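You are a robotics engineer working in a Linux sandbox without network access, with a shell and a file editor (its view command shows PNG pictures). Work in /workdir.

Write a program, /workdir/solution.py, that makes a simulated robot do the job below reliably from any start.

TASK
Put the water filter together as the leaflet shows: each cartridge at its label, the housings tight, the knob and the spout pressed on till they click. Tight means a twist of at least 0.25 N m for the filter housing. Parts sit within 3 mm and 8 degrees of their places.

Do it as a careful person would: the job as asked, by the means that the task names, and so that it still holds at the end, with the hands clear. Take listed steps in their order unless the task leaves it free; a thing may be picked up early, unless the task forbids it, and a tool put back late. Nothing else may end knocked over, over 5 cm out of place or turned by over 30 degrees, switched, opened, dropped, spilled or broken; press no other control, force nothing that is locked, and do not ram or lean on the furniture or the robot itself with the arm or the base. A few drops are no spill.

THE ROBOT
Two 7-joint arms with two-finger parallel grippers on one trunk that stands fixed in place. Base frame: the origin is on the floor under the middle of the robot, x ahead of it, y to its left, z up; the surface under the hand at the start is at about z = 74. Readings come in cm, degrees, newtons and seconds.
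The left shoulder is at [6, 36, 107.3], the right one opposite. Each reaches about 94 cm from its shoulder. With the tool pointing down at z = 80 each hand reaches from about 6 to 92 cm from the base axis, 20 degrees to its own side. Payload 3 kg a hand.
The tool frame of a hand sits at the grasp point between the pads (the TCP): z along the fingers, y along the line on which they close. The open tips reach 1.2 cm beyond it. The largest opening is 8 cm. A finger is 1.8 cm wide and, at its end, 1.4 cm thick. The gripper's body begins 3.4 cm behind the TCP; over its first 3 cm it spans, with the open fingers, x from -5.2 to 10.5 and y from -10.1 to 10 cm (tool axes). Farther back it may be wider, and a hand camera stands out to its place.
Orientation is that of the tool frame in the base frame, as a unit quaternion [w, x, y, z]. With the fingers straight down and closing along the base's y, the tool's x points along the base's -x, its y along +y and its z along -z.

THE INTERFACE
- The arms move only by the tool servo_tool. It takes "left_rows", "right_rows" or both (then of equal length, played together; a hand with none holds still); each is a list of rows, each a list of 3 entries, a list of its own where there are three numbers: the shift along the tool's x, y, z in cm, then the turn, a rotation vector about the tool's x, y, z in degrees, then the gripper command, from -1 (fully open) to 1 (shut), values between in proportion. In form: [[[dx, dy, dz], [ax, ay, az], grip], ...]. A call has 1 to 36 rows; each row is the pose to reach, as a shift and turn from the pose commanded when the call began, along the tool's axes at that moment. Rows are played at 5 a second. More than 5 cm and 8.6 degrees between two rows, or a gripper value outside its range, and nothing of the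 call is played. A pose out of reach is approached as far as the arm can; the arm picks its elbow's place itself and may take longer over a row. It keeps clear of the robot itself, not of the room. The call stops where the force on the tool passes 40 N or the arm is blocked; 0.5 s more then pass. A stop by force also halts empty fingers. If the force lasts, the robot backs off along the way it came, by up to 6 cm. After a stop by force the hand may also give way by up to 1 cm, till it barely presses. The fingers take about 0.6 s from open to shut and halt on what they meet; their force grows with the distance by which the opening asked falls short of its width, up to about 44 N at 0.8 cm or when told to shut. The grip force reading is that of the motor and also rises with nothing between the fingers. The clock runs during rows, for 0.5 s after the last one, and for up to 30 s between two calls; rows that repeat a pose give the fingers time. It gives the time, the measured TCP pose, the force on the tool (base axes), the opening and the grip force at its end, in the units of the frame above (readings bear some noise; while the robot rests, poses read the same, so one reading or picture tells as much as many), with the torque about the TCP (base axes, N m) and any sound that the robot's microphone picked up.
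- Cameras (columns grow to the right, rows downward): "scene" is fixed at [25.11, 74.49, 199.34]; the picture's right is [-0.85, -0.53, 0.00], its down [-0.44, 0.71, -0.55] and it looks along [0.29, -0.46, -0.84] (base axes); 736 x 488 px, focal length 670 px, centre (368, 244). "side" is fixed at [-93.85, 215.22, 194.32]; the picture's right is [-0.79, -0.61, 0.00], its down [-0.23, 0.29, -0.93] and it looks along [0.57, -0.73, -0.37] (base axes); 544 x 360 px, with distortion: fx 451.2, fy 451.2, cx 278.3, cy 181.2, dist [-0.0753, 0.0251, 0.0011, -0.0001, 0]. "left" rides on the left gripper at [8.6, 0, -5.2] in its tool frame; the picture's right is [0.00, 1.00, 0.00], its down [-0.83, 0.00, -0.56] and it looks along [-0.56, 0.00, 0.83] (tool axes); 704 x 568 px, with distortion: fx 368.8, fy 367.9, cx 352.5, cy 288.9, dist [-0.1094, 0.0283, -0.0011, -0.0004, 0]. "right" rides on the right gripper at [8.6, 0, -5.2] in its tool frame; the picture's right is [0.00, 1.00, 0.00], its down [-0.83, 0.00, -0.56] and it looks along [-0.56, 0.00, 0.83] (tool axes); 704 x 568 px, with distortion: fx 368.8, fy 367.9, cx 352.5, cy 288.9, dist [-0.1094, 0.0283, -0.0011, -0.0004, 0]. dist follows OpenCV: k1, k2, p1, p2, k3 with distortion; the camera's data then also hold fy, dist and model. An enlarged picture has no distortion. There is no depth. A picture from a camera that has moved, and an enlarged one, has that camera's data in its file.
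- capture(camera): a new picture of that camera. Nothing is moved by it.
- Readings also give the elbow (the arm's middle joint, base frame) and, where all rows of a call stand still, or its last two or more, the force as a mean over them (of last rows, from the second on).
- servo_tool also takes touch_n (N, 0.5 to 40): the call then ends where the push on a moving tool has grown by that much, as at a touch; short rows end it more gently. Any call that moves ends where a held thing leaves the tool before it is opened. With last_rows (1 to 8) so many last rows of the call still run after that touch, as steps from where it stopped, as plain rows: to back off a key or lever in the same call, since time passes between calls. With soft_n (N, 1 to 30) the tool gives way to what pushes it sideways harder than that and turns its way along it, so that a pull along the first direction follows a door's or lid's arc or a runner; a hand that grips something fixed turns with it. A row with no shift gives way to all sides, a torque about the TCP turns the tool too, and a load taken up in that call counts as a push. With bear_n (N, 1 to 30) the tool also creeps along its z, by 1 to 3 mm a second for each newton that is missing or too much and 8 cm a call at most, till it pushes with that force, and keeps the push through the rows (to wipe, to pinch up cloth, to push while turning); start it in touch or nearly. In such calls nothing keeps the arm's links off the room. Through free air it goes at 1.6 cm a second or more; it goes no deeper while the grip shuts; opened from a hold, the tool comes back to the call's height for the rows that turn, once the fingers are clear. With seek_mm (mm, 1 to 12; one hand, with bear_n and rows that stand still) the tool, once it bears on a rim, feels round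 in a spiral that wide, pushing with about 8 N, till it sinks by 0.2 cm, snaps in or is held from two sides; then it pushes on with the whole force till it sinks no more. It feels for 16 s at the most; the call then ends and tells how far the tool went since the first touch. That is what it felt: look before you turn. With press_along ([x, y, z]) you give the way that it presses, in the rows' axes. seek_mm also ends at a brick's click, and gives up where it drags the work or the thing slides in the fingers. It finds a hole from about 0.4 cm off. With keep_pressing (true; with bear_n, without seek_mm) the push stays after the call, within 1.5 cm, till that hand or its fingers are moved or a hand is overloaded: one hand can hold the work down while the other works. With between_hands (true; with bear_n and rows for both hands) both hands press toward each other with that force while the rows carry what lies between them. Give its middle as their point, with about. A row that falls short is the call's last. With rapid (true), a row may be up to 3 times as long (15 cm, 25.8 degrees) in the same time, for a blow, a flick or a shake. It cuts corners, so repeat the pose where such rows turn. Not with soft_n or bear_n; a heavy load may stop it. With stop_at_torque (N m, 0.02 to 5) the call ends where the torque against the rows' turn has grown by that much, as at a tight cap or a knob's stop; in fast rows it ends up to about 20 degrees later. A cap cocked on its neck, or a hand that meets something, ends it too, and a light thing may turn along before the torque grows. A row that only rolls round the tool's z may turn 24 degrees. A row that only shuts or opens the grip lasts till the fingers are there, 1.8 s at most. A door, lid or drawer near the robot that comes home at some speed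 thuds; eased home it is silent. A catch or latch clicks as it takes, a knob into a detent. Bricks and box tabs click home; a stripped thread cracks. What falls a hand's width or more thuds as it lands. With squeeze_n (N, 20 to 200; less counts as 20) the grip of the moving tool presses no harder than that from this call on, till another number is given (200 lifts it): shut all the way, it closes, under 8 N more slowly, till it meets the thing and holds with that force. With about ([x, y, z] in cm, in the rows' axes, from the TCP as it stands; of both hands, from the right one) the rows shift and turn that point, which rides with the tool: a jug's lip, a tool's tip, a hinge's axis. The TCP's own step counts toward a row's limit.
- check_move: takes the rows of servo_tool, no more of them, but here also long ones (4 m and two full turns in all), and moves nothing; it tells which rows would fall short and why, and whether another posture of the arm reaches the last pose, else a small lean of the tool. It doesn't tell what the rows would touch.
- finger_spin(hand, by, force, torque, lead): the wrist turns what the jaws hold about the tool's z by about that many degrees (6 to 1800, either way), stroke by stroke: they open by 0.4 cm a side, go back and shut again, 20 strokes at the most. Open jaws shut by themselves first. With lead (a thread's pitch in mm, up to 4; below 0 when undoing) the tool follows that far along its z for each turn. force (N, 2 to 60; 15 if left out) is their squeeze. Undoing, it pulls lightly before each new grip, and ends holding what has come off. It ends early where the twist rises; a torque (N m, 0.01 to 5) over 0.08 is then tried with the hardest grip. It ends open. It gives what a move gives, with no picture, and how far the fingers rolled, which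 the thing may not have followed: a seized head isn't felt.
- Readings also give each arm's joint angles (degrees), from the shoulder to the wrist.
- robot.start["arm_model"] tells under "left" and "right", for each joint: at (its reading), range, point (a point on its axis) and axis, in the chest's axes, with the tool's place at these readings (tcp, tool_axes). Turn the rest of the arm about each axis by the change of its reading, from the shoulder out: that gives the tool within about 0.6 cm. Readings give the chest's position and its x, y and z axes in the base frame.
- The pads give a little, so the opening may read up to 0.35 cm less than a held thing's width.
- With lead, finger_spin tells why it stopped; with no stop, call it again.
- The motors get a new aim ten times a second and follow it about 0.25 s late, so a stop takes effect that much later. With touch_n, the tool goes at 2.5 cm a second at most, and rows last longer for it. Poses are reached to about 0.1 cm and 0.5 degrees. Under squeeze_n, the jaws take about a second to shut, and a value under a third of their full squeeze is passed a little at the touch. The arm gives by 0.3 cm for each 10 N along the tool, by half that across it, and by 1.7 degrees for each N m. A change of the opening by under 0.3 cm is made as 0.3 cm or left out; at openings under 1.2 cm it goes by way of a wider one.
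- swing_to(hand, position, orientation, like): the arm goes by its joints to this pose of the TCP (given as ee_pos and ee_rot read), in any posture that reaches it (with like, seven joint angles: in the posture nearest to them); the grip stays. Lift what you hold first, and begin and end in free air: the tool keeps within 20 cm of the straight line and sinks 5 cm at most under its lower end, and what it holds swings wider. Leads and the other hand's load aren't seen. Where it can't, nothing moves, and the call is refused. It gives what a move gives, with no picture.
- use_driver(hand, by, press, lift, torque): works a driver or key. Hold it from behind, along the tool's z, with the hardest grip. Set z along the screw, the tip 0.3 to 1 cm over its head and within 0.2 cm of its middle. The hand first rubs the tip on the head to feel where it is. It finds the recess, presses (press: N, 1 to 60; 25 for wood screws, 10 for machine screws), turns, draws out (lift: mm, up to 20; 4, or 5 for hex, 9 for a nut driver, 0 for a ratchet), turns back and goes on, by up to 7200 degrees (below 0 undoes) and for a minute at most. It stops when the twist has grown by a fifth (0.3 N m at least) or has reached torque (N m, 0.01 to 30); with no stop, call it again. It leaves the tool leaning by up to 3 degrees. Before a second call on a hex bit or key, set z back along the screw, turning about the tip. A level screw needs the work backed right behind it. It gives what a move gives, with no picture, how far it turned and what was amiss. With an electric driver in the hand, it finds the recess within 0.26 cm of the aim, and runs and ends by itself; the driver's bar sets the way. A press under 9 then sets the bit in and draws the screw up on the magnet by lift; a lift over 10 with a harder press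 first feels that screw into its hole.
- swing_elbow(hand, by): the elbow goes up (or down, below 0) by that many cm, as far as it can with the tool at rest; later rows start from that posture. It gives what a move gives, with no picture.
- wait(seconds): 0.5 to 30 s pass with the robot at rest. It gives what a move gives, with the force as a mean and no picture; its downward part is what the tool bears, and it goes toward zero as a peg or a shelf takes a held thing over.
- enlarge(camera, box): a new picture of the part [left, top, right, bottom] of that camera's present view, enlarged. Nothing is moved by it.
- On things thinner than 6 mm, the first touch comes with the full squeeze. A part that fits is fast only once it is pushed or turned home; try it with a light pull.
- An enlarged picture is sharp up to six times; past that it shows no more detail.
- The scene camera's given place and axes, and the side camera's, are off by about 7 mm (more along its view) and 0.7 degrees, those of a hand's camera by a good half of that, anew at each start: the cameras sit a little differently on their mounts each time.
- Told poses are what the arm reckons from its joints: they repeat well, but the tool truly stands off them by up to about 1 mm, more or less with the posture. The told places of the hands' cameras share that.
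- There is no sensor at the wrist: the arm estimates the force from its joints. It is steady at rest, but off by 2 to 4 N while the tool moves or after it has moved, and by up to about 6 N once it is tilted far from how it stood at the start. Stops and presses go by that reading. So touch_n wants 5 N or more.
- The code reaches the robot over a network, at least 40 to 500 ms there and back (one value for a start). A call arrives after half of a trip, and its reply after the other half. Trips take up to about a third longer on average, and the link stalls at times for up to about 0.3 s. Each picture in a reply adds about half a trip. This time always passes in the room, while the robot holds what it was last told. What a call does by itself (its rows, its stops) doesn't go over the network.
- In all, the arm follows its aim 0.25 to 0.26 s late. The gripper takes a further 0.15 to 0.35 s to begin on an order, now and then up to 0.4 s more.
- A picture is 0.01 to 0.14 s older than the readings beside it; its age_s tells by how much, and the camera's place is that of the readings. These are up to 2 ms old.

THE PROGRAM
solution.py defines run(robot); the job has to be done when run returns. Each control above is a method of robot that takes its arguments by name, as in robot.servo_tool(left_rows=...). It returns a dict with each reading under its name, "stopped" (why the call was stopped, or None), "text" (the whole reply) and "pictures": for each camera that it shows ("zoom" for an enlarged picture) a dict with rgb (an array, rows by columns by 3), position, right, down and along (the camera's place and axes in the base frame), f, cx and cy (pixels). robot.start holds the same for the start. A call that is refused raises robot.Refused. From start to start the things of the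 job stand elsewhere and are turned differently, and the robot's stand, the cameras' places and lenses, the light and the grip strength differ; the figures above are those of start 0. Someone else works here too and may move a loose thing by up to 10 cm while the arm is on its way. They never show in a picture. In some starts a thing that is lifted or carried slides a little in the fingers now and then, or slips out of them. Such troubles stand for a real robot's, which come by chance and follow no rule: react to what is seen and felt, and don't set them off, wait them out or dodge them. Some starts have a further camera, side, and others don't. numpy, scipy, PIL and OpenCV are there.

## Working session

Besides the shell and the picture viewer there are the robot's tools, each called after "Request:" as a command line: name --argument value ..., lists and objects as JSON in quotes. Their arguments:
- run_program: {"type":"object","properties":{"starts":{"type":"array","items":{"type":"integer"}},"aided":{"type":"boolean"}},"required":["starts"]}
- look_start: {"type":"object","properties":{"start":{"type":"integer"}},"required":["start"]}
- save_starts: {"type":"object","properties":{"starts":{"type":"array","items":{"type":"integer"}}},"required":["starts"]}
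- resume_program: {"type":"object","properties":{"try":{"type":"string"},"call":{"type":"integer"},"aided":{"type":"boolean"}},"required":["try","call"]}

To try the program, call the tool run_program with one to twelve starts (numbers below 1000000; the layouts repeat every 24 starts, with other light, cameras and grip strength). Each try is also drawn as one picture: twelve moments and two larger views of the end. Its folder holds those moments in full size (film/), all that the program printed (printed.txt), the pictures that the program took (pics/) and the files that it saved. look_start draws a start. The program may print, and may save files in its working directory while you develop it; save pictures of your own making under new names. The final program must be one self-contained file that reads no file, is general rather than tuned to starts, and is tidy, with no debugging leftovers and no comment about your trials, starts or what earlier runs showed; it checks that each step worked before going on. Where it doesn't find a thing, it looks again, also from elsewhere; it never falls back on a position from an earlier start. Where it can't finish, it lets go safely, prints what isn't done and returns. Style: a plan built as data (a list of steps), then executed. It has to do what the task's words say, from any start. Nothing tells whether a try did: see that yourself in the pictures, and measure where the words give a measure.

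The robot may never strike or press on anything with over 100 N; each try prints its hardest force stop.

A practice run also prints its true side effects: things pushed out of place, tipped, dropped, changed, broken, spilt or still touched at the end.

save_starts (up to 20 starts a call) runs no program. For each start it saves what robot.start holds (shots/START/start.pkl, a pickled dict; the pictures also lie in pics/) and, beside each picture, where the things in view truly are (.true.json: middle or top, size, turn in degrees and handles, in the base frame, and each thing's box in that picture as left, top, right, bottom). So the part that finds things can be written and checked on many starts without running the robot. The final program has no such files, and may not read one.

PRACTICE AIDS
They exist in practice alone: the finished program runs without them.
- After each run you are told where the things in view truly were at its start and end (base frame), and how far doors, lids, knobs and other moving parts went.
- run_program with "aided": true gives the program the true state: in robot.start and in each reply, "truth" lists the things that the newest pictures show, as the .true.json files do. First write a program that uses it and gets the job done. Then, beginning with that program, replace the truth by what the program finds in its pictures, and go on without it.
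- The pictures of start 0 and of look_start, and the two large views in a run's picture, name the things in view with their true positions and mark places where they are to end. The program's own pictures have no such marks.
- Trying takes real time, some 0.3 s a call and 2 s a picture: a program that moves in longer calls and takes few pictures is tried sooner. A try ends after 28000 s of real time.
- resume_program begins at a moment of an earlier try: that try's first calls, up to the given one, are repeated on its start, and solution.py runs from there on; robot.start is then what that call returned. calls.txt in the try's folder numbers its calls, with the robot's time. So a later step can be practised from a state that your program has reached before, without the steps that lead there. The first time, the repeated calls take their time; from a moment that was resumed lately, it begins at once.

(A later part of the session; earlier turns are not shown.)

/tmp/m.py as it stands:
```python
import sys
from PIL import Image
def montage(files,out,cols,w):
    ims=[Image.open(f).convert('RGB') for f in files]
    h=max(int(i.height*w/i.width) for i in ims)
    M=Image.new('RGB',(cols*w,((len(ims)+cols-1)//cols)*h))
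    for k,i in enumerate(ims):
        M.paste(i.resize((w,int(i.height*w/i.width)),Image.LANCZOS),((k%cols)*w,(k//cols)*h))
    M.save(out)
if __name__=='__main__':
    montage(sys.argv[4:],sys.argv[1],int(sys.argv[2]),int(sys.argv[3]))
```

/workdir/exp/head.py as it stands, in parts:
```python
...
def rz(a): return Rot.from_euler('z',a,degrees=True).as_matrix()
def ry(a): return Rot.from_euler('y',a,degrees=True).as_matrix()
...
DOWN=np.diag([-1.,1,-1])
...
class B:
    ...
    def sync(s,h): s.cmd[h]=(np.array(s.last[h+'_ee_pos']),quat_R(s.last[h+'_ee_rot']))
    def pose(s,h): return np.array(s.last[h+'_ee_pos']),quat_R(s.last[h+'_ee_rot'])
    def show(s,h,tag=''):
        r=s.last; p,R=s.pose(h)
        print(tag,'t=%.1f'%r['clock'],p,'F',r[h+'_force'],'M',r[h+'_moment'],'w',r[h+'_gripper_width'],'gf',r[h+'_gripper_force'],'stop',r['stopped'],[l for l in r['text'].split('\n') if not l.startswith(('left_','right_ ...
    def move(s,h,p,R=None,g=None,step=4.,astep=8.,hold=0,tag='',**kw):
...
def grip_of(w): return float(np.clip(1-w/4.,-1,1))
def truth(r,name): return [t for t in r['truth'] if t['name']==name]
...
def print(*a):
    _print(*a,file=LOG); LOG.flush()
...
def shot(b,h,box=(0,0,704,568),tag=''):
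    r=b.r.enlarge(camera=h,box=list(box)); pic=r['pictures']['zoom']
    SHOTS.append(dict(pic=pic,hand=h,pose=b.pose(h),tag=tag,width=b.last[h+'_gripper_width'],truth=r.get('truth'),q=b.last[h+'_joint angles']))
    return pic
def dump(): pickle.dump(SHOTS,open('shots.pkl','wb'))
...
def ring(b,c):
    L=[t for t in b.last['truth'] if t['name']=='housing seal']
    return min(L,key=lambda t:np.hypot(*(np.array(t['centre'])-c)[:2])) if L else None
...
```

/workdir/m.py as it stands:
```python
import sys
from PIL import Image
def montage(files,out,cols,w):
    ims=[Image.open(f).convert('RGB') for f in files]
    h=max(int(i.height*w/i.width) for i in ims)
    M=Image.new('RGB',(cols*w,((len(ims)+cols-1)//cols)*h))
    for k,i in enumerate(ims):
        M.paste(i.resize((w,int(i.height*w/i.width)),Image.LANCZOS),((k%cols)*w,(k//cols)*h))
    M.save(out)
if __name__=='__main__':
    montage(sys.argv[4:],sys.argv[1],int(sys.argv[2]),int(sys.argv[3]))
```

View /workdir/v/a.png

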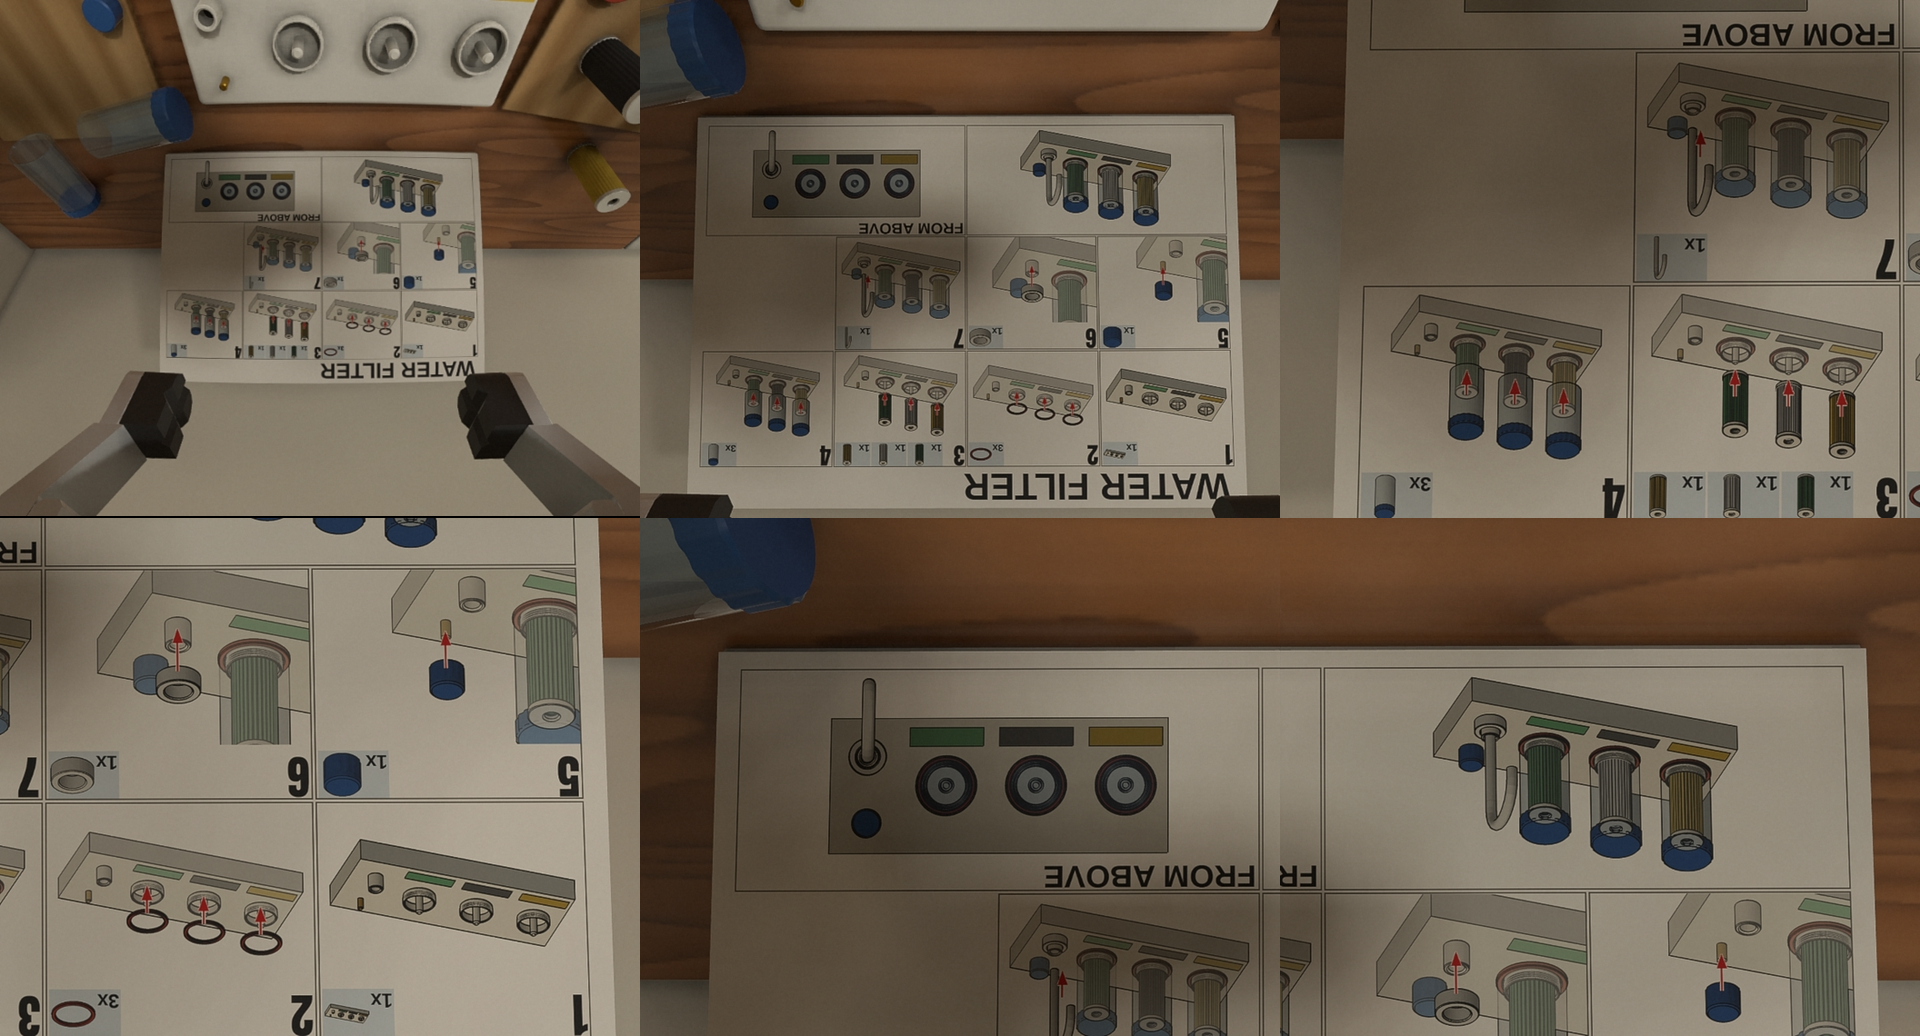

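```bash
cd /workdir && cat > exp/e12.py <<'E'
def hard(b,robot,S):
    h='right'; base=np.array([68.0,0,77.5]); Rb=rz(-93.5); L=lambda u,v,z=0: base+Rb@np.array([u,v,z])
    b.move('left',[45,45,105],DOWN)
    def T(name,near):
        return min(truth(b.last,name) or [dict(centre=[0,0,0])],key=lambda t:np.linalg.norm(np.array(t['centre'])-near))
    def tell(name):
        p=b.pose(h)[0]; t=T(name,p); print('#',name,t.get('centre'),t.get('yaw'),t.get('tilt'),t.get('foot_top_z'),'base',[ (t['centre'],t['yaw']) for t in truth(b.last,'filter base')])
    for c,u in (((73.4,-24.9),-3.5),((73.7,-33.7),5)):
        R=DOWN
        b.move(h,[c[0],c[1],103],R,g=-1); b.move(h,[c[0],c[1],85.4],R,step=2,hold=1); b.move(h,[c[0],c[1],85.4],g=1,squeeze_n=30)
        b.move(h,[c[0],c[1],100],step=2); N=L(u,0)
        b.move(h,[N[0],N[1],101]); shot(b,h); tell('filter housing')
        b.move(h,[N[0],N[1],90.5],step=2,hold=1)
        b.move(h,[N[0],N[1],87],step=.15,touch_n=6,tag='touch'); tell('filter housing')
        b.move(h,b.cmd[h][0],hold=3,bear_n=8,seek_mm=3,tag='seek'); tell('filter housing'); shot(b,h)
        for k in range(4):
            t=time.time(); b.last=robot.finger_spin(hand=h,by=720 if u<0 else 240,force=25,torque=.4,lead=2); b.sync(h); b.show(h,'spin real %.1f'%(time.time()-t)); tell('filter housing')
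        shot(b,h)
        b.move(h,b.cmd[h][0],g=-1); b.move(h,b.cmd[h][0]+12*Z); b.move(h,b.cmd[h][0],DOWN); shot(b,h); tell('filter housing')
    R=rz(86.5)@DOWN@ry(-20)
    print('z axis',R[:,2])
    if R[1,2]<0: R=rz(86.5)@DOWN@ry(20)
    b.move(h,[54.5,-24.3,100],DOWN); b.move(h,[54.5,-24.3,100],rz(20)@DOWN);R0=rz(-86.5+10)@R
    b.move(h,[54.5,-24.3,86],R0,g=grip_of(5)); shot(b,h); tell('flow knob'); b.move(h,[54.5,-24.3,76.1],R0,step=1,hold=1); b.move(h,[54.5,-24.3,76.1],g=1,squeeze_n=200)
    b.move(h,[54.5,-24.3,98],R0); N=L(12.5,3.6); b.move(h,N+22*Z,R); b.move(h,N+5*Z,R,step=2,hold=1); shot(b,h); tell('flow knob')
    b.move(h,N+1.5*Z,step=.15,touch_n=6,tag='touch'); tell('flow knob')
    b.move(h,b.cmd[h][0],hold=3,bear_n=25,seek_mm=3,press_along=(R.T@-Z).tolist(),tag='seek'); tell('flow knob'); shot(b,h)
    b.move(h,b.cmd[h][0],g=grip_of(4)); b.move(h,N+22*Z); shot(b,h); tell('flow knob')
    b.move(h,[56.3,-17.8,98],R0); b.move(h,[56.3,-17.8,84],R0,g=grip_of(6)); shot(b,h); tell('spout collar')
    b.move(h,[56.3,-17.8,75.6],R0,step=1,hold=1); b.move(h,[56.3,-17.8,75.6],g=1,squeeze_n=25)
    b.move(h,[56.3,-17.8,98],R0); N=L(12.5,-2.8); b.move(h,N+22*Z,R); b.move(h,N+5*Z,R,step=2,hold=1); shot(b,h); tell('spout collar')
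    b.move(h,N+1.4*Z,step=.15,touch_n=6,tag='touch'); tell('spout collar')
    b.move(h,b.cmd[h][0],g=grip_of(4.6)); b.move(h,N+22*Z); shot(b,h); tell('spout collar')
    dump()
    b.move(h,[62,-41.6,104],rz(2)@DOWN,g=grip_of(4)); shot(b,h); tell('swivel spout')
    P=np.array([62.6+3.6,-41.6+.13,88.4]); b.move(h,P+[-.3,0,6]); shot(b,h); b.move(h,P+[-.3,0,0],step=1,hold=1); b.move(h,b.cmd[h][0],g=1,squeeze_n=200); shot(b,h); tell('swivel spout')
    b.move(h,b.cmd[h][0]+5*Z,step=.5,touch_n=10); tell('swivel spout');b.move(h,b.cmd[h][0]+10*Z); R=rz(-3.5)@DOWN
    b.move(h,L(12.5,-3.1,26),R); b.move(h,L(12.5,-3.1,17),R,step=1,hold=1); shot(b,h); tell('swivel spout')
    b.move(h,L(12.5,-3.1,13),step=.15,touch_n=6,tag='touch'); tell('swivel spout')
    b.move(h,b.cmd[h][0],hold=3,bear_n=28,seek_mm=4,tag='seek'); tell('swivel spout'); shot(b,h)
    b.move(h,b.cmd[h][0],g=grip_of(4)); b.move(h,b.cmd[h][0]+12*Z); shot(b,h); tell('swivel spout')
    dump()
def run(robot):
    b=B(robot); S=robot.start; h='left'
    seals=sorted([np.array(t['centre']) for t in truth(S,'housing seal')],key=lambda c:c[1])
    if any(abs(t['centre'][0]-68)<.15 and abs(t['centre'][1])<.15 for t in truth(S,'filter base')): return hard(b,robot,S)
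    b.move('right',[45,-45,105],DOWN)
    i=1
    b.move(h,seals[i]+10*Z,DOWN,g=grip_of(6.6)); shot(b,h)
    c0=np.array(ring(b,seals[i])['centre'])
    rng=np.random.default_rng(int(c0[1]*10))
    b.move(h,c0+3*Z)
    for k in range(26):
        t=ring(b,c0); c=c0
        if abs(t['centre'][2]-c0[2])>.15 or t['tilt']>3:
            print('# ring off',t['centre'],t['tilt']); i=(i+1)%3
            if i==1: break
            b.move(h,c0+10*Z); b.move(h,seals[i]+10*Z); shot(b,h); c=c0=np.array(ring(b,seals[i])['centre']); b.move(h,c0+3*Z)
        cmd=rng.uniform(5.66,5.86); dz=.25
        b.move(h,c+dz*Z,step=.5,hold=1,g=grip_of(6.6))
        b.move(h,c+dz*Z,g=grip_of(cmd)); o=['%.2f'%cmd]
        def note():
            t=ring(b,c); o.append('w%.2f f%.1f z%.1f t%d'%(b.last[h+'_gripper_width'],b.last[h+'_gripper_force'],t['centre'][2]-b.pose(h)[0][2],t['tilt']))
        note(); b.move(h,c+(dz+1.0)*Z,step=.5); note()
        for j in range(2): b.last=robot.wait(seconds=2); note()
        z=ring(b,c)['centre'][2]-c[2]
        b.move(h,c+(dz+max(0,1.0-z))*Z,step=.3); b.move(h,b.cmd[h][0],g=grip_of(6.6),hold=1)
        print('#',' | '.join(o))
    b.move(h,c+12*Z)
E
cat exp/head.py exp/e12.py > solution.py
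```

```text
(no output)
```

Request:
run_program --starts '[6,7,8]' --aided true

```text
start 6: the program ran to its end; ended at 367 s after 86 calls; force stops 0; side effects: none; picture: runs/012_start6/film.png
truly, at the start (base frame, cm): filter base middle [68.0, 0.0, 77.1], turned -94.0 degrees; housing seal middle [62.7, 41.3, 76.3], turned -97.0 degrees; sediment cartridge middle [70.0, 34.1, 79.9], turned -176.0 degrees; housing seal middle [61.6, 32.8, 76.3], turned -97.0 degrees; carbon cartridge middle [73.9, 22.2, 79.9], turned -130.0 degrees; housing seal middle [60.6, 24.4, 76.3], turned -97.0 degrees; mineral cartridge middle [77.3, 48.7, 75.9], turned 173.0 degrees; spout collar middle [56.3, -17.8, 74.7], turned -22.0 degrees; filter housing middle [73.4, -24.9, 80.8], turned -88.0 degrees; filter housing middle [73.7, -33.7, 80.8], turned -88.0 degrees; filter housing middle [68.9, -49.1, 76.9], turned 178.0 degrees; flow knob middle [54.5, -24.3, 75.1], turned -83.0 degrees; swivel spout middle [62.6, -41.6, 83.2], turned -88.0 degrees; housing board middle [68.2, -33.9, 76.3], turned -88.0 degrees; cartridge board middle [66.6, 32.2, 75.2], turned -97.0 degrees; water filter leaflet middle [90.8, -1.8, 87.3], turned -91.0 degrees
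truly, at the end (base frame, cm): filter base middle [68.1, 0.0, 77.1], turned -95.0 degrees; housing seal middle [62.7, 41.3, 76.3], turned -97.0 degrees; sediment cartridge middle [70.0, 34.1, 79.9], turned -176.0 degrees; housing seal middle [61.6, 32.8, 76.3], turned -97.0 degrees; carbon cartridge middle [73.9, 22.2, 79.9], turned -130.0 degrees; housing seal middle [60.6, 24.4, 76.3], turned -97.0 degrees; mineral cartridge middle [77.3, 48.7, 75.9], turned 173.0 degrees; spout collar middle [65.8, -12.9, 79.3], turned 88.0 degrees; filter housing middle [68.4, 3.5, 83.6], turned 93.0 degrees; filter housing middle [67.6, -5.0, 83.5], turned 91.0 degrees; filter housing middle [68.9, -49.1, 76.9], turned 178.0 degrees; flow knob middle [70.4, -12.8, 78.6], turned -8.0 degrees; swivel spout middle [60.1, -12.0, 85.5], turned -92.0 degrees; water filter leaflet middle [90.8, -1.8, 87.3], turned -91.0 degrees; housing board middle [68.2, -33.9, 76.3], turned -88.0 degrees; cartridge board middle [66.6, 32.2, 75.2], turned -97.0 degrees

start 7: the program ran to its end; ended at 296 s after 187 calls; force stops 0; side effects: none; picture: runs/012_start7/film.png
truly, at the start (base frame, cm): filter base middle [68.6, -0.6, 77.1], turned -85.0 degrees; housing seal middle [61.6, 38.0, 76.3], turned -90.0 degrees; sediment cartridge middle [82.8, 34.1, 78.7], turned 51.0 degrees; housing seal middle [61.7, 29.5, 76.3], turned -90.0 degrees; carbon cartridge middle [81.3, 23.5, 78.7], turned 2.0 degrees; housing seal middle [61.7, 21.0, 76.3], turned -90.0 degrees; mineral cartridge middle [74.3, 49.8, 75.9], turned 179.0 degrees; spout collar middle [55.1, -24.6, 74.7], turned 139.0 degrees; filter housing middle [74.8, -24.0, 78.0], turned 124.0 degrees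; filter housing middle [71.7, -34.5, 78.1], turned -128.0 degrees; filter housing middle [80.3, -41.8, 77.6], turned 76.0 degrees; flow knob middle [60.8, -23.5, 76.3], turned -172.0 degrees; swivel spout middle [61.6, -40.5, 83.2], turned -90.0 degrees; cartridge board middle [66.7, 29.5, 75.2], turned -90.0 degrees; housing board middle [67.4, -33.0, 76.3], turned -90.0 degrees
truly, at the end (base frame, cm): filter base middle [68.6, -0.6, 77.1], turned -85.0 degrees; housing seal middle [61.0, 38.0, 76.3], turned -89.0 degrees; sediment cartridge middle [82.8, 34.1, 78.7], turned 51.0 degrees; housing seal middle [61.0, 29.5, 76.3], turned -89.0 degrees; carbon cartridge middle [81.3, 23.5, 78.7], turned 2.0 degrees; housing seal middle [61.1, 21.0, 76.3], turned -89.0 degrees; mineral cartridge middle [74.3, 49.8, 75.9], turned 179.0 degrees; spout collar middle [55.1, -24.6, 74.7], turned 139.0 degrees; filter housing middle [76.1, -24.6, 78.0], turned -45.0 degrees; filter housing middle [71.7, -34.5, 78.1], turned -128.0 degrees; filter housing middle [80.3, -41.8, 77.6], turned 76.0 degrees; flow knob middle [60.8, -23.5, 76.3], turned -172.0 degrees; swivel spout middle [61.6, -40.5, 83.2], turned -90.0 degrees; cartridge board middle [65.9, 29.5, 75.2], turned -90.0 degrees; housing board middle [67.4, -33.0, 76.3], turned -90.0 degrees; water filter leaflet middle [90.4, -1.5, 87.3], turned -90.0 degrees

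start 8: the program ran to its end; ended at 306 s after 187 calls; force stops 0; side effects: none; picture: runs/012_start8/film.png
truly, at the start (base frame, cm): filter base middle [65.1, 4.7, 77.1], turned -96.0 degrees; housing seal middle [62.4, 43.5, 76.3], turned -90.0 degrees; sediment cartridge middle [74.9, 38.4, 79.9], turned 106.0 degrees; housing seal middle [62.4, 35.0, 76.3], turned -90.0 degrees; carbon cartridge middle [73.7, 28.1, 79.9], turned 125.0 degrees; housing seal middle [62.4, 26.5, 76.3], turned -90.0 degrees; mineral cartridge middle [81.3, 40.1, 78.7], turned -64.0 degrees; spout collar middle [52.6, -9.9, 74.7], turned 1.0 degrees; filter housing middle [75.5, -19.3, 78.0], turned 148.0 degrees; filter housing middle [72.9, -28.0, 80.8], turned -90.0 degrees; filter housing middle [81.5, -40.9, 76.9], turned 69.0 degrees; flow knob middle [64.7, -22.2, 76.3], turned -155.0 degrees; swivel spout middle [61.6, -35.5, 83.2], turned -90.0 degrees; housing board middle [67.4, -28.0, 76.3], turned -90.0 degrees; cartridge board middle [67.4, 35.0, 75.2], turned -90.0 degrees
truly, at the end (base frame, cm): filter base middle [65.1, 4.7, 77.1], turned -96.0 degrees; housing seal middle [62.4, 43.5, 76.3], turned -90.0 degrees; sediment cartridge middle [74.9, 38.4, 79.9], turned 106.0 degrees; housing seal middle [62.4, 35.0, 76.3], turned -83.0 degrees; carbon cartridge middle [73.7, 28.1, 79.9], turned 125.0 degrees; housing seal middle [62.4, 26.5, 76.3], turned -90.0 degrees; mineral cartridge middle [81.3, 40.1, 78.7], turned -64.0 degrees; spout collar middle [52.6, -9.9, 74.7], turned 1.0 degrees; filter housing middle [75.5, -19.3, 78.0], turned 148.0 degrees; filter housing middle [72.9, -28.0, 80.8], turned -90.0 degrees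; filter housing middle [81.5, -40.9, 76.9], turned 69.0 degrees; flow knob middle [64.7, -22.2, 76.3], turned -155.0 degrees; swivel spout middle [61.6, -35.5, 83.2], turned -90.0 degrees; cartridge board middle [67.4, 35.0, 75.2], turned -90.0 degrees; housing board middle [67.4, -28.0, 76.3], turned -90.0 degrees; water filter leaflet middle [91.6, 4.8, 87.3], turned -90.0 degrees
```

```bash
cd /workdir && grep '^#' runs/012_start7/log.txt runs/012_start8/log.txt -h | sort; grep -v '^ real' runs/012_start6/log.txt | cut -c1-520
```

```text
# 5.66 | w5.68 f41.3 z-0.2 t0 | w5.68 f0.0 z-0.4 t0 | w5.78 f6.1 z-0.4 t0 | w5.78 f5.4 z-0.4 t0
# 5.66 | w5.75 f4.1 z-0.1 t1 | w5.66 f0.3 z-0.4 t1 | w5.75 f3.9 z-1.0 t1 | w5.75 f4.1 z-1.0 t1
# 5.66 | w5.77 f3.5 z-0.3 t0 | w5.69 f0.0 z-0.5 t0 | w5.75 f3.3 z-1.3 t0 | w5.75 f2.5 z-1.3 t0
# 5.66 | w5.78 f5.3 z-0.2 t0 | w5.68 f1.4 z-0.5 t0 | w5.78 f5.1 z-0.9 t0 | w5.78 f5.4 z-0.9 t0
# 5.66 | w5.78 f5.9 z-0.2 t0 | w5.64 f0.6 z-0.5 t1 | w5.74 f5.3 z-1.1 t1 | w5.78 f5.9 z-1.1 t1
# 5.67 | w5.74 f3.7 z-0.3 t0 | w5.68 f1.1 z-0.6 t0 | w5.78 f5.0 z-1.0 t0 | w5.78 f5.0 z-1.0 t0
# 5.69 | w5.68 f41.1 z-0.3 t0 | w5.71 f3.3 z-1.3 t0 | w5.74 f4.5 z-1.3 t0 | w5.74 f5.4 z-1.3 t0
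# 5.69 | w5.73 f3.1 z-0.3 t0 | w5.68 f1.2 z-0.3 t0 | w5.68 f1.1 z-0.3 t0 | w5.68 f1.7 z-0.3 t0
# 5.69 | w5.75 f3.3 z-0.3 t0 | w5.69 f1.1 z-0.3 t0 | w5.69 f0.9 z-0.4 t0 | w5.69 f1.2 z-0.4 t0
# 5.69 | w5.75 f3.4 z-0.3 t0 | w5.69 f0.9 z-0.4 t0 | w5.69 f1.8 z-0.5 t0 | w5.69 f1.3 z-0.8 t0
# 5.70 | w5.68 f40.0 z-0.2 t0 | w5.74 f0.0 z-0.5 t0 | w5.78 f4.7 z-0.5 t0 | w5.78 f4.4 z-0.5 t0
# 5.70 | w5.68 f40.5 z-0.2 t0 | w5.38 f27.8 z-0.2 t2 | w5.78 f4.0 z-0.4 t0 | w5.78 f4.1 z-0.4 t0
# 5.70 | w5.73 f3.3 z-0.3 t0 | w5.68 f1.4 z-0.3 t0 | w5.68 f1.8 z-0.3 t0 | w5.68 f1.1 z-0.3 t0
# 5.70 | w5.78 f3.6 z-0.3 t0 | w5.71 f1.1 z-0.5 t0 | w5.68 f0.9 z-1.1 t1 | w5.78 f3.8 z-1.1 t1
# 5.70 | w5.78 f4.0 z-0.2 t0 | w5.68 f0.5 z-0.4 t0 | w5.74 f4.2 z-1.2 t0 | w5.74 f3.7 z-1.2 t0
# 5.70 | w5.78 f4.5 z-0.1 t1 | w5.68 f1.1 z-0.5 t1 | w5.78 f4.3 z-1.1 t1 | w5.78 f3.9 z-1.1 t1
# 5.71 | w5.68 f40.3 z-0.3 t0 | w5.74 f0.0 z-0.5 t0 | w5.78 f4.0 z-0.5 t0 | w5.78 f3.4 z-0.5 t0
# 5.71 | w5.76 f0.6 z-0.2 t0 | w5.76 f1.0 z-0.2 t0 | w5.76 f0.9 z-0.2 t0 | w5.76 f0.7 z-0.2 t0
# 5.71 | w5.78 f3.0 z-0.3 t0 | w5.71 f1.0 z-0.5 t0 | w5.78 f3.2 z-1.2 t0 | w5.78 f3.2 z-1.2 t0
# 5.72 | w5.68 f39.9 z-0.3 t0 | w5.78 f0.1 z-1.3 t0 | w5.68 f38.1 z-1.3 t0 | w5.68 f38.5 z-1.3 t0
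# 5.73 | w5.68 f39.2 z-0.3 t0 | w5.74 f2.6 z-1.3 t0 | w5.78 f2.9 z-1.3 t0 | w5.78 f3.2 z-1.3 t0
# 5.73 | w5.75 f0.4 z-0.2 t0 | w5.75 f0.6 z-0.3 t0 | w5.75 f0.2 z-0.3 t0 | w5.75 f0.0 z-0.3 t0
# 5.73 | w5.76 f0.1 z-0.3 t0 | w5.76 f0.0 z-1.3 t0 | w5.76 f0.1 z-1.2 t0 | w5.76 f0.1 z-1.3 t0
# 5.73 | w5.76 f0.1 z-0.3 t0 | w5.76 f0.0 z-1.3 t0 | w5.76 f0.1 z-1.3 t0 | w5.76 f0.0 z-1.3 t0
# 5.73 | w5.76 f0.3 z-0.2 t0 | w5.76 f0.0 z-0.2 t0 | w5.76 f0.3 z-0.2 t0 | w5.76 f0.2 z-0.2 t0
# 5.73 | w5.76 f1.7 z-0.2 t0 | w5.76 f0.7 z-0.2 t0 | w5.76 f0.7 z-0.2 t0 | w5.76 f0.8 z-0.2 t0
# 5.73 | w5.78 f1.6 z-0.3 t0 | w5.78 f0.9 z-0.5 t0 | w5.78 f1.5 z-0.6 t0 | w5.78 f1.8 z-0.7 t0
# 5.74 | w5.75 f0.7 z-0.3 t0 | w5.75 f0.9 z-0.3 t0 | w5.75 f0.3 z-0.3 t0 | w5.75 f0.8 z-0.3 t0
# 5.74 | w5.78 f0.1 z-0.2 t0 | w5.78 f0.2 z-0.2 t0 | w5.78 f0.1 z-0.2 t0 | w5.78 f0.0 z-0.2 t0
# 5.74 | w5.79 f2.9 z-0.2 t0 | w5.73 f1.0 z-0.4 t0 | w5.77 f2.4 z-1.1 t0 | w5.77 f2.8 z-1.1 t0
# 5.75 | w5.75 f0.4 z-0.3 t0 | w5.75 f0.8 z-0.2 t0 | w5.75 f0.5 z-0.2 t0 | w5.75 f0.9 z-0.2 t0
# 5.75 | w5.78 f1.7 z-0.2 t0 | w5.78 f1.0 z-0.3 t0 | w5.78 f1.6 z-0.6 t0 | w5.78 f1.6 z-0.6 t0
# 5.75 | w5.78 f1.8 z-0.3 t0 | w5.78 f2.0 z-0.4 t0 | w5.78 f0.7 z-0.3 t0 | w5.78 f1.0 z-0.3 t0
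# 5.75 | w5.80 f0.2 z-0.3 t0 | w5.80 f0.0 z-1.3 t0 | w5.80 f0.0 z-1.2 t0 | w5.80 f0.0 z-1.2 t0
# 5.77 | w5.79 f0.0 z-0.2 t0 | w5.79 f0.1 z-1.2 t0 | w5.79 f0.0 z-1.2 t0 | w5.79 f0.3 z-1.2 t0
# 5.77 | w5.80 f0.1 z-0.3 t0 | w5.80 f0.0 z-1.3 t0 | w5.80 f0.0 z-1.2 t0 | w5.80 f0.1 z-1.2 t0
# 5.78 | w5.84 f0.0 z-0.2 t0 | w5.84 f0.1 z-1.2 t0 | w5.84 f0.1 z-1.2 t0 | w5.84 f0.0 z-1.2 t0
# 5.79 | w5.75 f0.1 z-0.2 t0 | w5.75 f0.5 z-0.3 t0 | w5.75 f0.9 z-0.3 t0 | w5.75 f0.2 z-0.3 t0
# 5.79 | w5.78 f0.9 z-0.2 t0 | w5.78 f0.9 z-0.2 t0 | w5.78 f1.0 z-0.2 t0 | w5.78 f0.8 z-0.2 t0
# 5.79 | w5.80 f0.0 z-0.3 t0 | w5.80 f0.1 z-1.2 t0 | w5.80 f0.0 z-1.2 t0 | w5.80 f0.0 z-1.2 t0
# 5.80 | w5.80 f0.0 z-0.1 t1 | w5.80 f0.1 z-0.1 t1 | w5.80 f0.1 z-0.1 t1 | w5.80 f0.0 z-0.1 t1
# 5.81 | w5.80 f0.1 z-0.3 t0 | w5.80 f0.5 z-1.3 t0 | w5.80 f0.1 z-1.2 t0 | w5.80 f0.0 z-1.2 t0
# 5.81 | w5.84 f0.0 z-0.2 t0 | w5.84 f0.0 z-1.2 t0 | w5.84 f0.1 z-1.2 t0 | w5.84 f0.1 z-1.2 t0
# 5.82 | w5.81 f0.4 z-0.3 t0 | w5.81 f0.4 z-0.3 t0 | w5.81 f0.6 z-0.3 t0 | w5.81 f0.5 z-0.3 t0
# 5.83 | w5.86 f0.0 z-0.2 t0 | w5.86 f0.1 z-1.2 t0 | w5.86 f0.1 z-1.2 t0 | w5.86 f0.0 z-1.2 t0
# 5.83 | w5.87 f0.2 z-0.3 t0 | w5.87 f0.1 z-1.2 t0 | w5.87 f0.0 z-1.2 t0 | w5.87 f0.0 z-1.2 t0
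# 5.84 | w5.80 f0.0 z-0.3 t0 | w5.80 f0.1 z-0.7 t0 | w5.80 f0.0 z-0.8 t0 | w5.80 f0.1 z-0.8 t0
# 5.84 | w5.81 f0.2 z-0.3 t0 | w5.81 f0.0 z-0.3 t0 | w5.81 f0.2 z-0.3 t0 | w5.81 f0.3 z-0.3 t0
# 5.84 | w5.84 f0.0 z-0.2 t0 | w5.84 f0.0 z-1.2 t0 | w5.84 f0.1 z-1.2 t0 | w5.84 f0.0 z-1.2 t0
# 5.84 | w5.84 f0.0 z-0.3 t0 | w5.84 f0.2 z-1.2 t0 | w5.84 f0.1 z-1.2 t0 | w5.84 f0.1 z-1.2 t0
# 5.85 | w5.87 f0.1 z-0.3 t0 | w5.87 f0.0 z-1.2 t0 | w5.87 f0.0 z-1.2 t0 | w5.87 f0.1 z-1.2 t0
# 5.86 | w5.87 f0.0 z-0.2 t0 | w5.87 f0.0 z-1.2 t0 | w5.87 f0.1 z-1.3 t0 | w5.87 f0.1 z-1.3 t0
# filter housing [68.2, 3.4, 96.4] -88.0 0 [90.8, 102.1] base [([68.0, 0.0, 77.1], -94.0)]
touch real 4.7 t=19.7 [68.29  3.52 88.9 ] F [0.1, 1.1, 0.4] M [-0.11, 0.14, 0.11] w 5.77 gf 29.8 stop stopped in row 15 (right hand): the force on the tool changed by as much as was asked; the commanded pose now lies on the row's line, as far along as the tool got []
# filter housing [68.2, 3.5, 84.3] -88.0 0 [78.6, 89.9] base [([68.0, 0.0, 77.1], -94.0)]
seek real 8.2 t=24.7 [68.29  3.52 88.91] F [1.8, 3.8, -0.8] M [-0.33, 0.18, 0.08] w 5.77 gf 30.0 stop stopped in row 4 (right hand): it sank and bears again, or is held from two sides; the commanded pose is now the measured one ['the right tool went since the first touch: [-0.01, 0.0, 0.0]']
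# filter housing [68.2, 3.5, 84.3] -88.0 0 [78.6, 90.0] base [([68.0, 0.0, 77.1], -94.0)]
spin real 55.8 t=78.9 [68.19  3.48 88.36] F [0.6, 0.7, 0.0] M [-0.13, 0.11, 0.01] w 7.28 gf 0.1 stop None ['fingers rolled: 720.0', 'strokes: 5']
# filter housing [68.2, 3.5, 83.7] -90.0 0 [78.0, 89.3] base [([68.0, 0.0, 77.1], -94.0)]
spin real 29.1 t=104.7 [68.27  3.46 88.18] F [-0.2, 1.1, -0.1] M [-0.22, 0.07, 0.0] w 7.25 gf 0.2 stop the twist at the wrist rose to the torque asked for ['fingers rolled: 163.0', 'strokes: 3', 'stopped: the twist at the wrist rose to the torque asked for']
# filter housing [68.3, 3.5, 83.5] 92.0 0 [77.9, 89.2] base [([68.1, 0.0, 77.1], -94.0)]
spin real 12.4 t=117.8 [68.28  3.46 88.17] F [0.7, 0.6, 0.0] M [-0.06, 0.18, -0.04] w 7.28 gf 0.0 stop the twist at the wrist rose to the torque asked for ['fingers rolled: 1.0', 'strokes: 2', 'stopped: the twist at the wrist rose to the torque asked for']
# filter housing [68.4, 3.5, 83.5] 92.0 0 [77.9, 89.2] base [([68.1, 0.0, 77.1], -94.0)]
spin real 10.5 t=130.4 [68.25  3.43 88.15] F [1.2, 0.9, -0.2] M [-0.19, 0.29, -0.05] w 7.32 gf 0.0 stop the twist at the wrist rose to the torque asked for ['fingers rolled: 1.0', 'strokes: 2', 'stopped: the twist at the wrist rose to the torque asked for']
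# filter housing [68.4, 3.5, 83.6] 93.0 0 [77.9, 89.2] base [([68.1, 0.0, 77.1], -95.0)]
# filter housing [68.4, 3.5, 83.6] 93.0 0 [77.9, 89.2] base [([68.1, 0.0, 77.1], -95.0)]
# filter housing [67.6, -5.0, 96.4] -88.0 0 [90.8, 102.1] base [([68.1, 0.0, 77.1], -95.0)]
touch real 5.2 t=154.7 [67.69 -5.02 88.9 ] F [1.0, 1.2, 0.3] M [-0.25, 0.19, 0.01] w 5.77 gf 30.6 stop stopped in row 15 (right hand): the force on the tool changed by as much as was asked; the commanded pose now lies on the row's line, as far along as the tool got []
# filter housing [67.6, -5.0, 84.3] -88.0 0 [78.6, 89.9] base [([68.1, 0.0, 77.1], -95.0)]
seek real 9.2 t=160.3 [67.69 -5.02 88.9 ] F [1.2, 2.3, 0.3] M [-0.17, 0.26, -0.02] w 5.77 gf 30.1 stop stopped in row 4 (right hand): it sank and bears again, or is held from two sides; the commanded pose is now the measured one ['the right tool went since the first touch: [0.0, 0.0, 0.0]']
# filter housing [67.6, -5.0, 84.3] -89.0 0 [78.6, 89.9] base [([68.1, 0.0, 77.1], -95.0)]
spin real 19.2 t=179.2 [67.64 -4.97 88.82] F [-0.8, 3.1, 0.0] M [-0.25, 0.11, 0.0] w 7.28 gf 0.0 stop None ['fingers rolled: 240.0', 'strokes: 3']
# filter housing [67.6, -5.0, 84.1] 31.0 0 [78.4, 89.7] base [([68.1, 0.0, 77.1], -95.0)]
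spin real 32.2 t=206.3 [67.6  -5.01 88.68] F [0.5, 1.1, 0.3] M [-0.11, 0.15, -0.17] w 7.28 gf 0.0 stop None ['fingers rolled: 240.0', 'strokes: 3']
# filter housing [67.6, -5.0, 83.9] 151.0 0 [78.2, 89.5] base [([68.1, 0.0, 77.1], -95.0)]
spin real 24.5 t=226.4 [67.59 -5.02 88.61] F [-0.4, 1.6, 0.7] M [-0.19, 0.14, -0.03] w 7.25 gf 0.1 stop None ['fingers rolled: 240.0', 'strokes: 3']
# filter housing [67.6, -5.0, 83.7] -89.0 0 [78.0, 89.3] base [([68.1, 0.0, 77.1], -95.0)]
spin real 34.9 t=254.2 [67.54 -5.02 88.54] F [-0.4, 2.1, 0.4] M [-0.27, 0.18, -0.12] w 7.25 gf 0.0 stop the twist at the wrist rose to the torque asked for ['fingers rolled: 173.0', 'strokes: 4', 'stopped: the twist at the wrist rose to the torque asked for']
# filter housing [67.6, -5.0, 83.5] 91.0 0 [77.9, 89.2] base [([68.0, 0.0, 77.1], -96.0)]
# filter housing [67.6, -5.0, 83.5] 91.0 0 [77.9, 89.2] base [([68.0, 0.0, 77.1], -96.0)]
z axis [ 0.02087983  0.34138221 -0.93969262]
# flow knob [54.5, -24.3, 75.1] -83.0 0 [74.0, 76.2] base [([68.0, 0.0, 77.1], -96.0)]
# flow knob [70.9, -12.7, 81.6] -7.0 0 [80.5, 82.7] base [([68.0, 0.0, 77.1], -96.0)]
touch real 3.5 t=281.6 [ 70.88 -12.7   81.15] F [-0.1, 0.4, 2.2] M [-0.29, 0.14, -0.08] w 2.73 gf 33.6 stop stopped in row 12 (right hand): the force on the tool changed by as much as was asked; the commanded pose now lies on the row's line, as far along as the tool got []
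# flow knob [70.9, -12.7, 80.2] -7.0 0 [79.1, 81.3] base [([68.0, 0.0, 77.1], -96.0)]
seek real 12.6 t=289.6 [ 70.4  -12.73  79.42] F [-0.5, 0.3, 2.1] M [-0.15, 0.08, -0.01] w 2.7 gf 33.5 stop stopped in row 4 (right hand): it sank and bears again, or is held from two sides; the commanded pose is now the measured one ['the right tool went since the first touch: [-0.51, -0.05, -1.72]', 'heard: snap']
# flow knob [70.4, -12.8, 78.6] -8.0 0 [77.5, 79.7] base [([68.1, 0.0, 77.1], -95.0)]
# flow knob [70.4, -12.8, 78.6] -8.0 0 [77.5, 79.7] base [([68.1, 0.0, 77.1], -95.0)]
# spout collar [56.3, -17.8, 74.7] -22.0 0 [74.0, 75.4] base [([68.1, 0.0, 77.1], -95.0)]
# spout collar [64.5, -12.4, 81.7] 54.0 0 [80.9, 82.4] base [([68.1, 0.0, 77.1], -95.0)]
touch real 3.3 t=315.4 [ 64.46 -12.34  81.22] F [-1.3, 1.2, 1.0] M [-0.39, 0.03, -0.04] w 3.5 gf 20.6 stop stopped in row 11 (right hand): the force on the tool changed by as much as was asked; the commanded pose now lies on the row's line, as far along as the tool got []
# spout collar [64.5, -12.4, 80.4] 54.0 0 [79.7, 81.1] base [([68.1, 0.0, 77.1], -95.0)]
# spout collar [65.8, -12.9, 79.3] 88.0 90 [77.1, 81.5] base [([68.1, 0.0, 77.1], -95.0)]
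# swivel spout [62.6, -41.6, 83.2] -88.0 1 [75.1, 91.4] base [([68.1, 0.0, 77.1], -95.0)]
# swivel spout [62.6, -41.6, 83.2] -88.0 1 [75.1, 91.4] base [([68.1, 0.0, 77.1], -95.0)]
# swivel spout [62.5, -41.6, 88.2] -88.0 1 [80.0, 96.4] base [([68.1, 0.0, 77.1], -95.0)]
# swivel spout [60.6, -12.1, 89.4] -93.0 1 [81.3, 97.6] base [([68.1, 0.0, 77.1], -95.0)]
touch real 5.7 t=345.0 [ 64.17 -12.3   90.78] F [0.4, 0.5, 2.2] M [-0.18, 0.25, 0.08] w 1.12 gf 34.1 stop stopped in row 27 (right hand): the force on the tool changed by as much as was asked; the commanded pose now lies on the row's line, as far along as the tool got []
# swivel spout [60.6, -12.0, 85.7] -93.0 0 [77.6, 93.8] base [([68.1, 0.0, 77.1], -95.0)]
seek real 22.0 t=362.4 [ 64.23 -12.21  90.62] F [0.1, -0.2, 6.4] M [-0.09, 0.24, 0.08] w 1.15 gf 33.6 stop None ['the right tool went since the first touch: [0.04, 0.07, -0.17]']
# swivel spout [60.6, -12.0, 85.7] -92.0 0 [77.6, 93.9] base [([68.1, 0.0, 77.1], -95.0)]
# swivel spout [60.1, -12.0, 85.5] -92.0 3 [77.2, 93.9] base [([68.1, 0.0, 77.1], -95.0)]
```

```bash
cd /workdir && ls runs/012_start6/pics/*zoom.png | tr '\n' ' '; python3 m.py v/a.png 4 440 $(ls runs/012_start6/pics/*zoom.png | tail -16)
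```

```text
runs/012_start6/pics/009_zoom.png runs/012_start6/pics/015_zoom.png runs/012_start6/pics/024_zoom.png runs/012_start6/pics/028_zoom.png runs/012_start6/pics/036_zoom.png runs/012_start6/pics/041_zoom.png runs/012_start6/pics/050_zoom.png runs/012_start6/pics/054_zoom.png runs/012_start6/pics/058_zoom.png runs/012_start6/pics/065_zoom.png runs/012_start6/pics/069_zoom.png runs/012_start6/pics/072_zoom.png runs/012_start6/pics/075_zoom.png runs/012_start6/pics/082_zoom.png runs/012_start6/pics/086_zoom.png runs/012_start6/pics/088_zoom.png runs/012_start6/pics/091_zoom.png runs/012_start6/pics/094_zoom.png runs/012_start6/pics/099_zoom.png runs/012_start6/pics/103_zoom.png runs/012_start6/pics/107_zoom.png 
```

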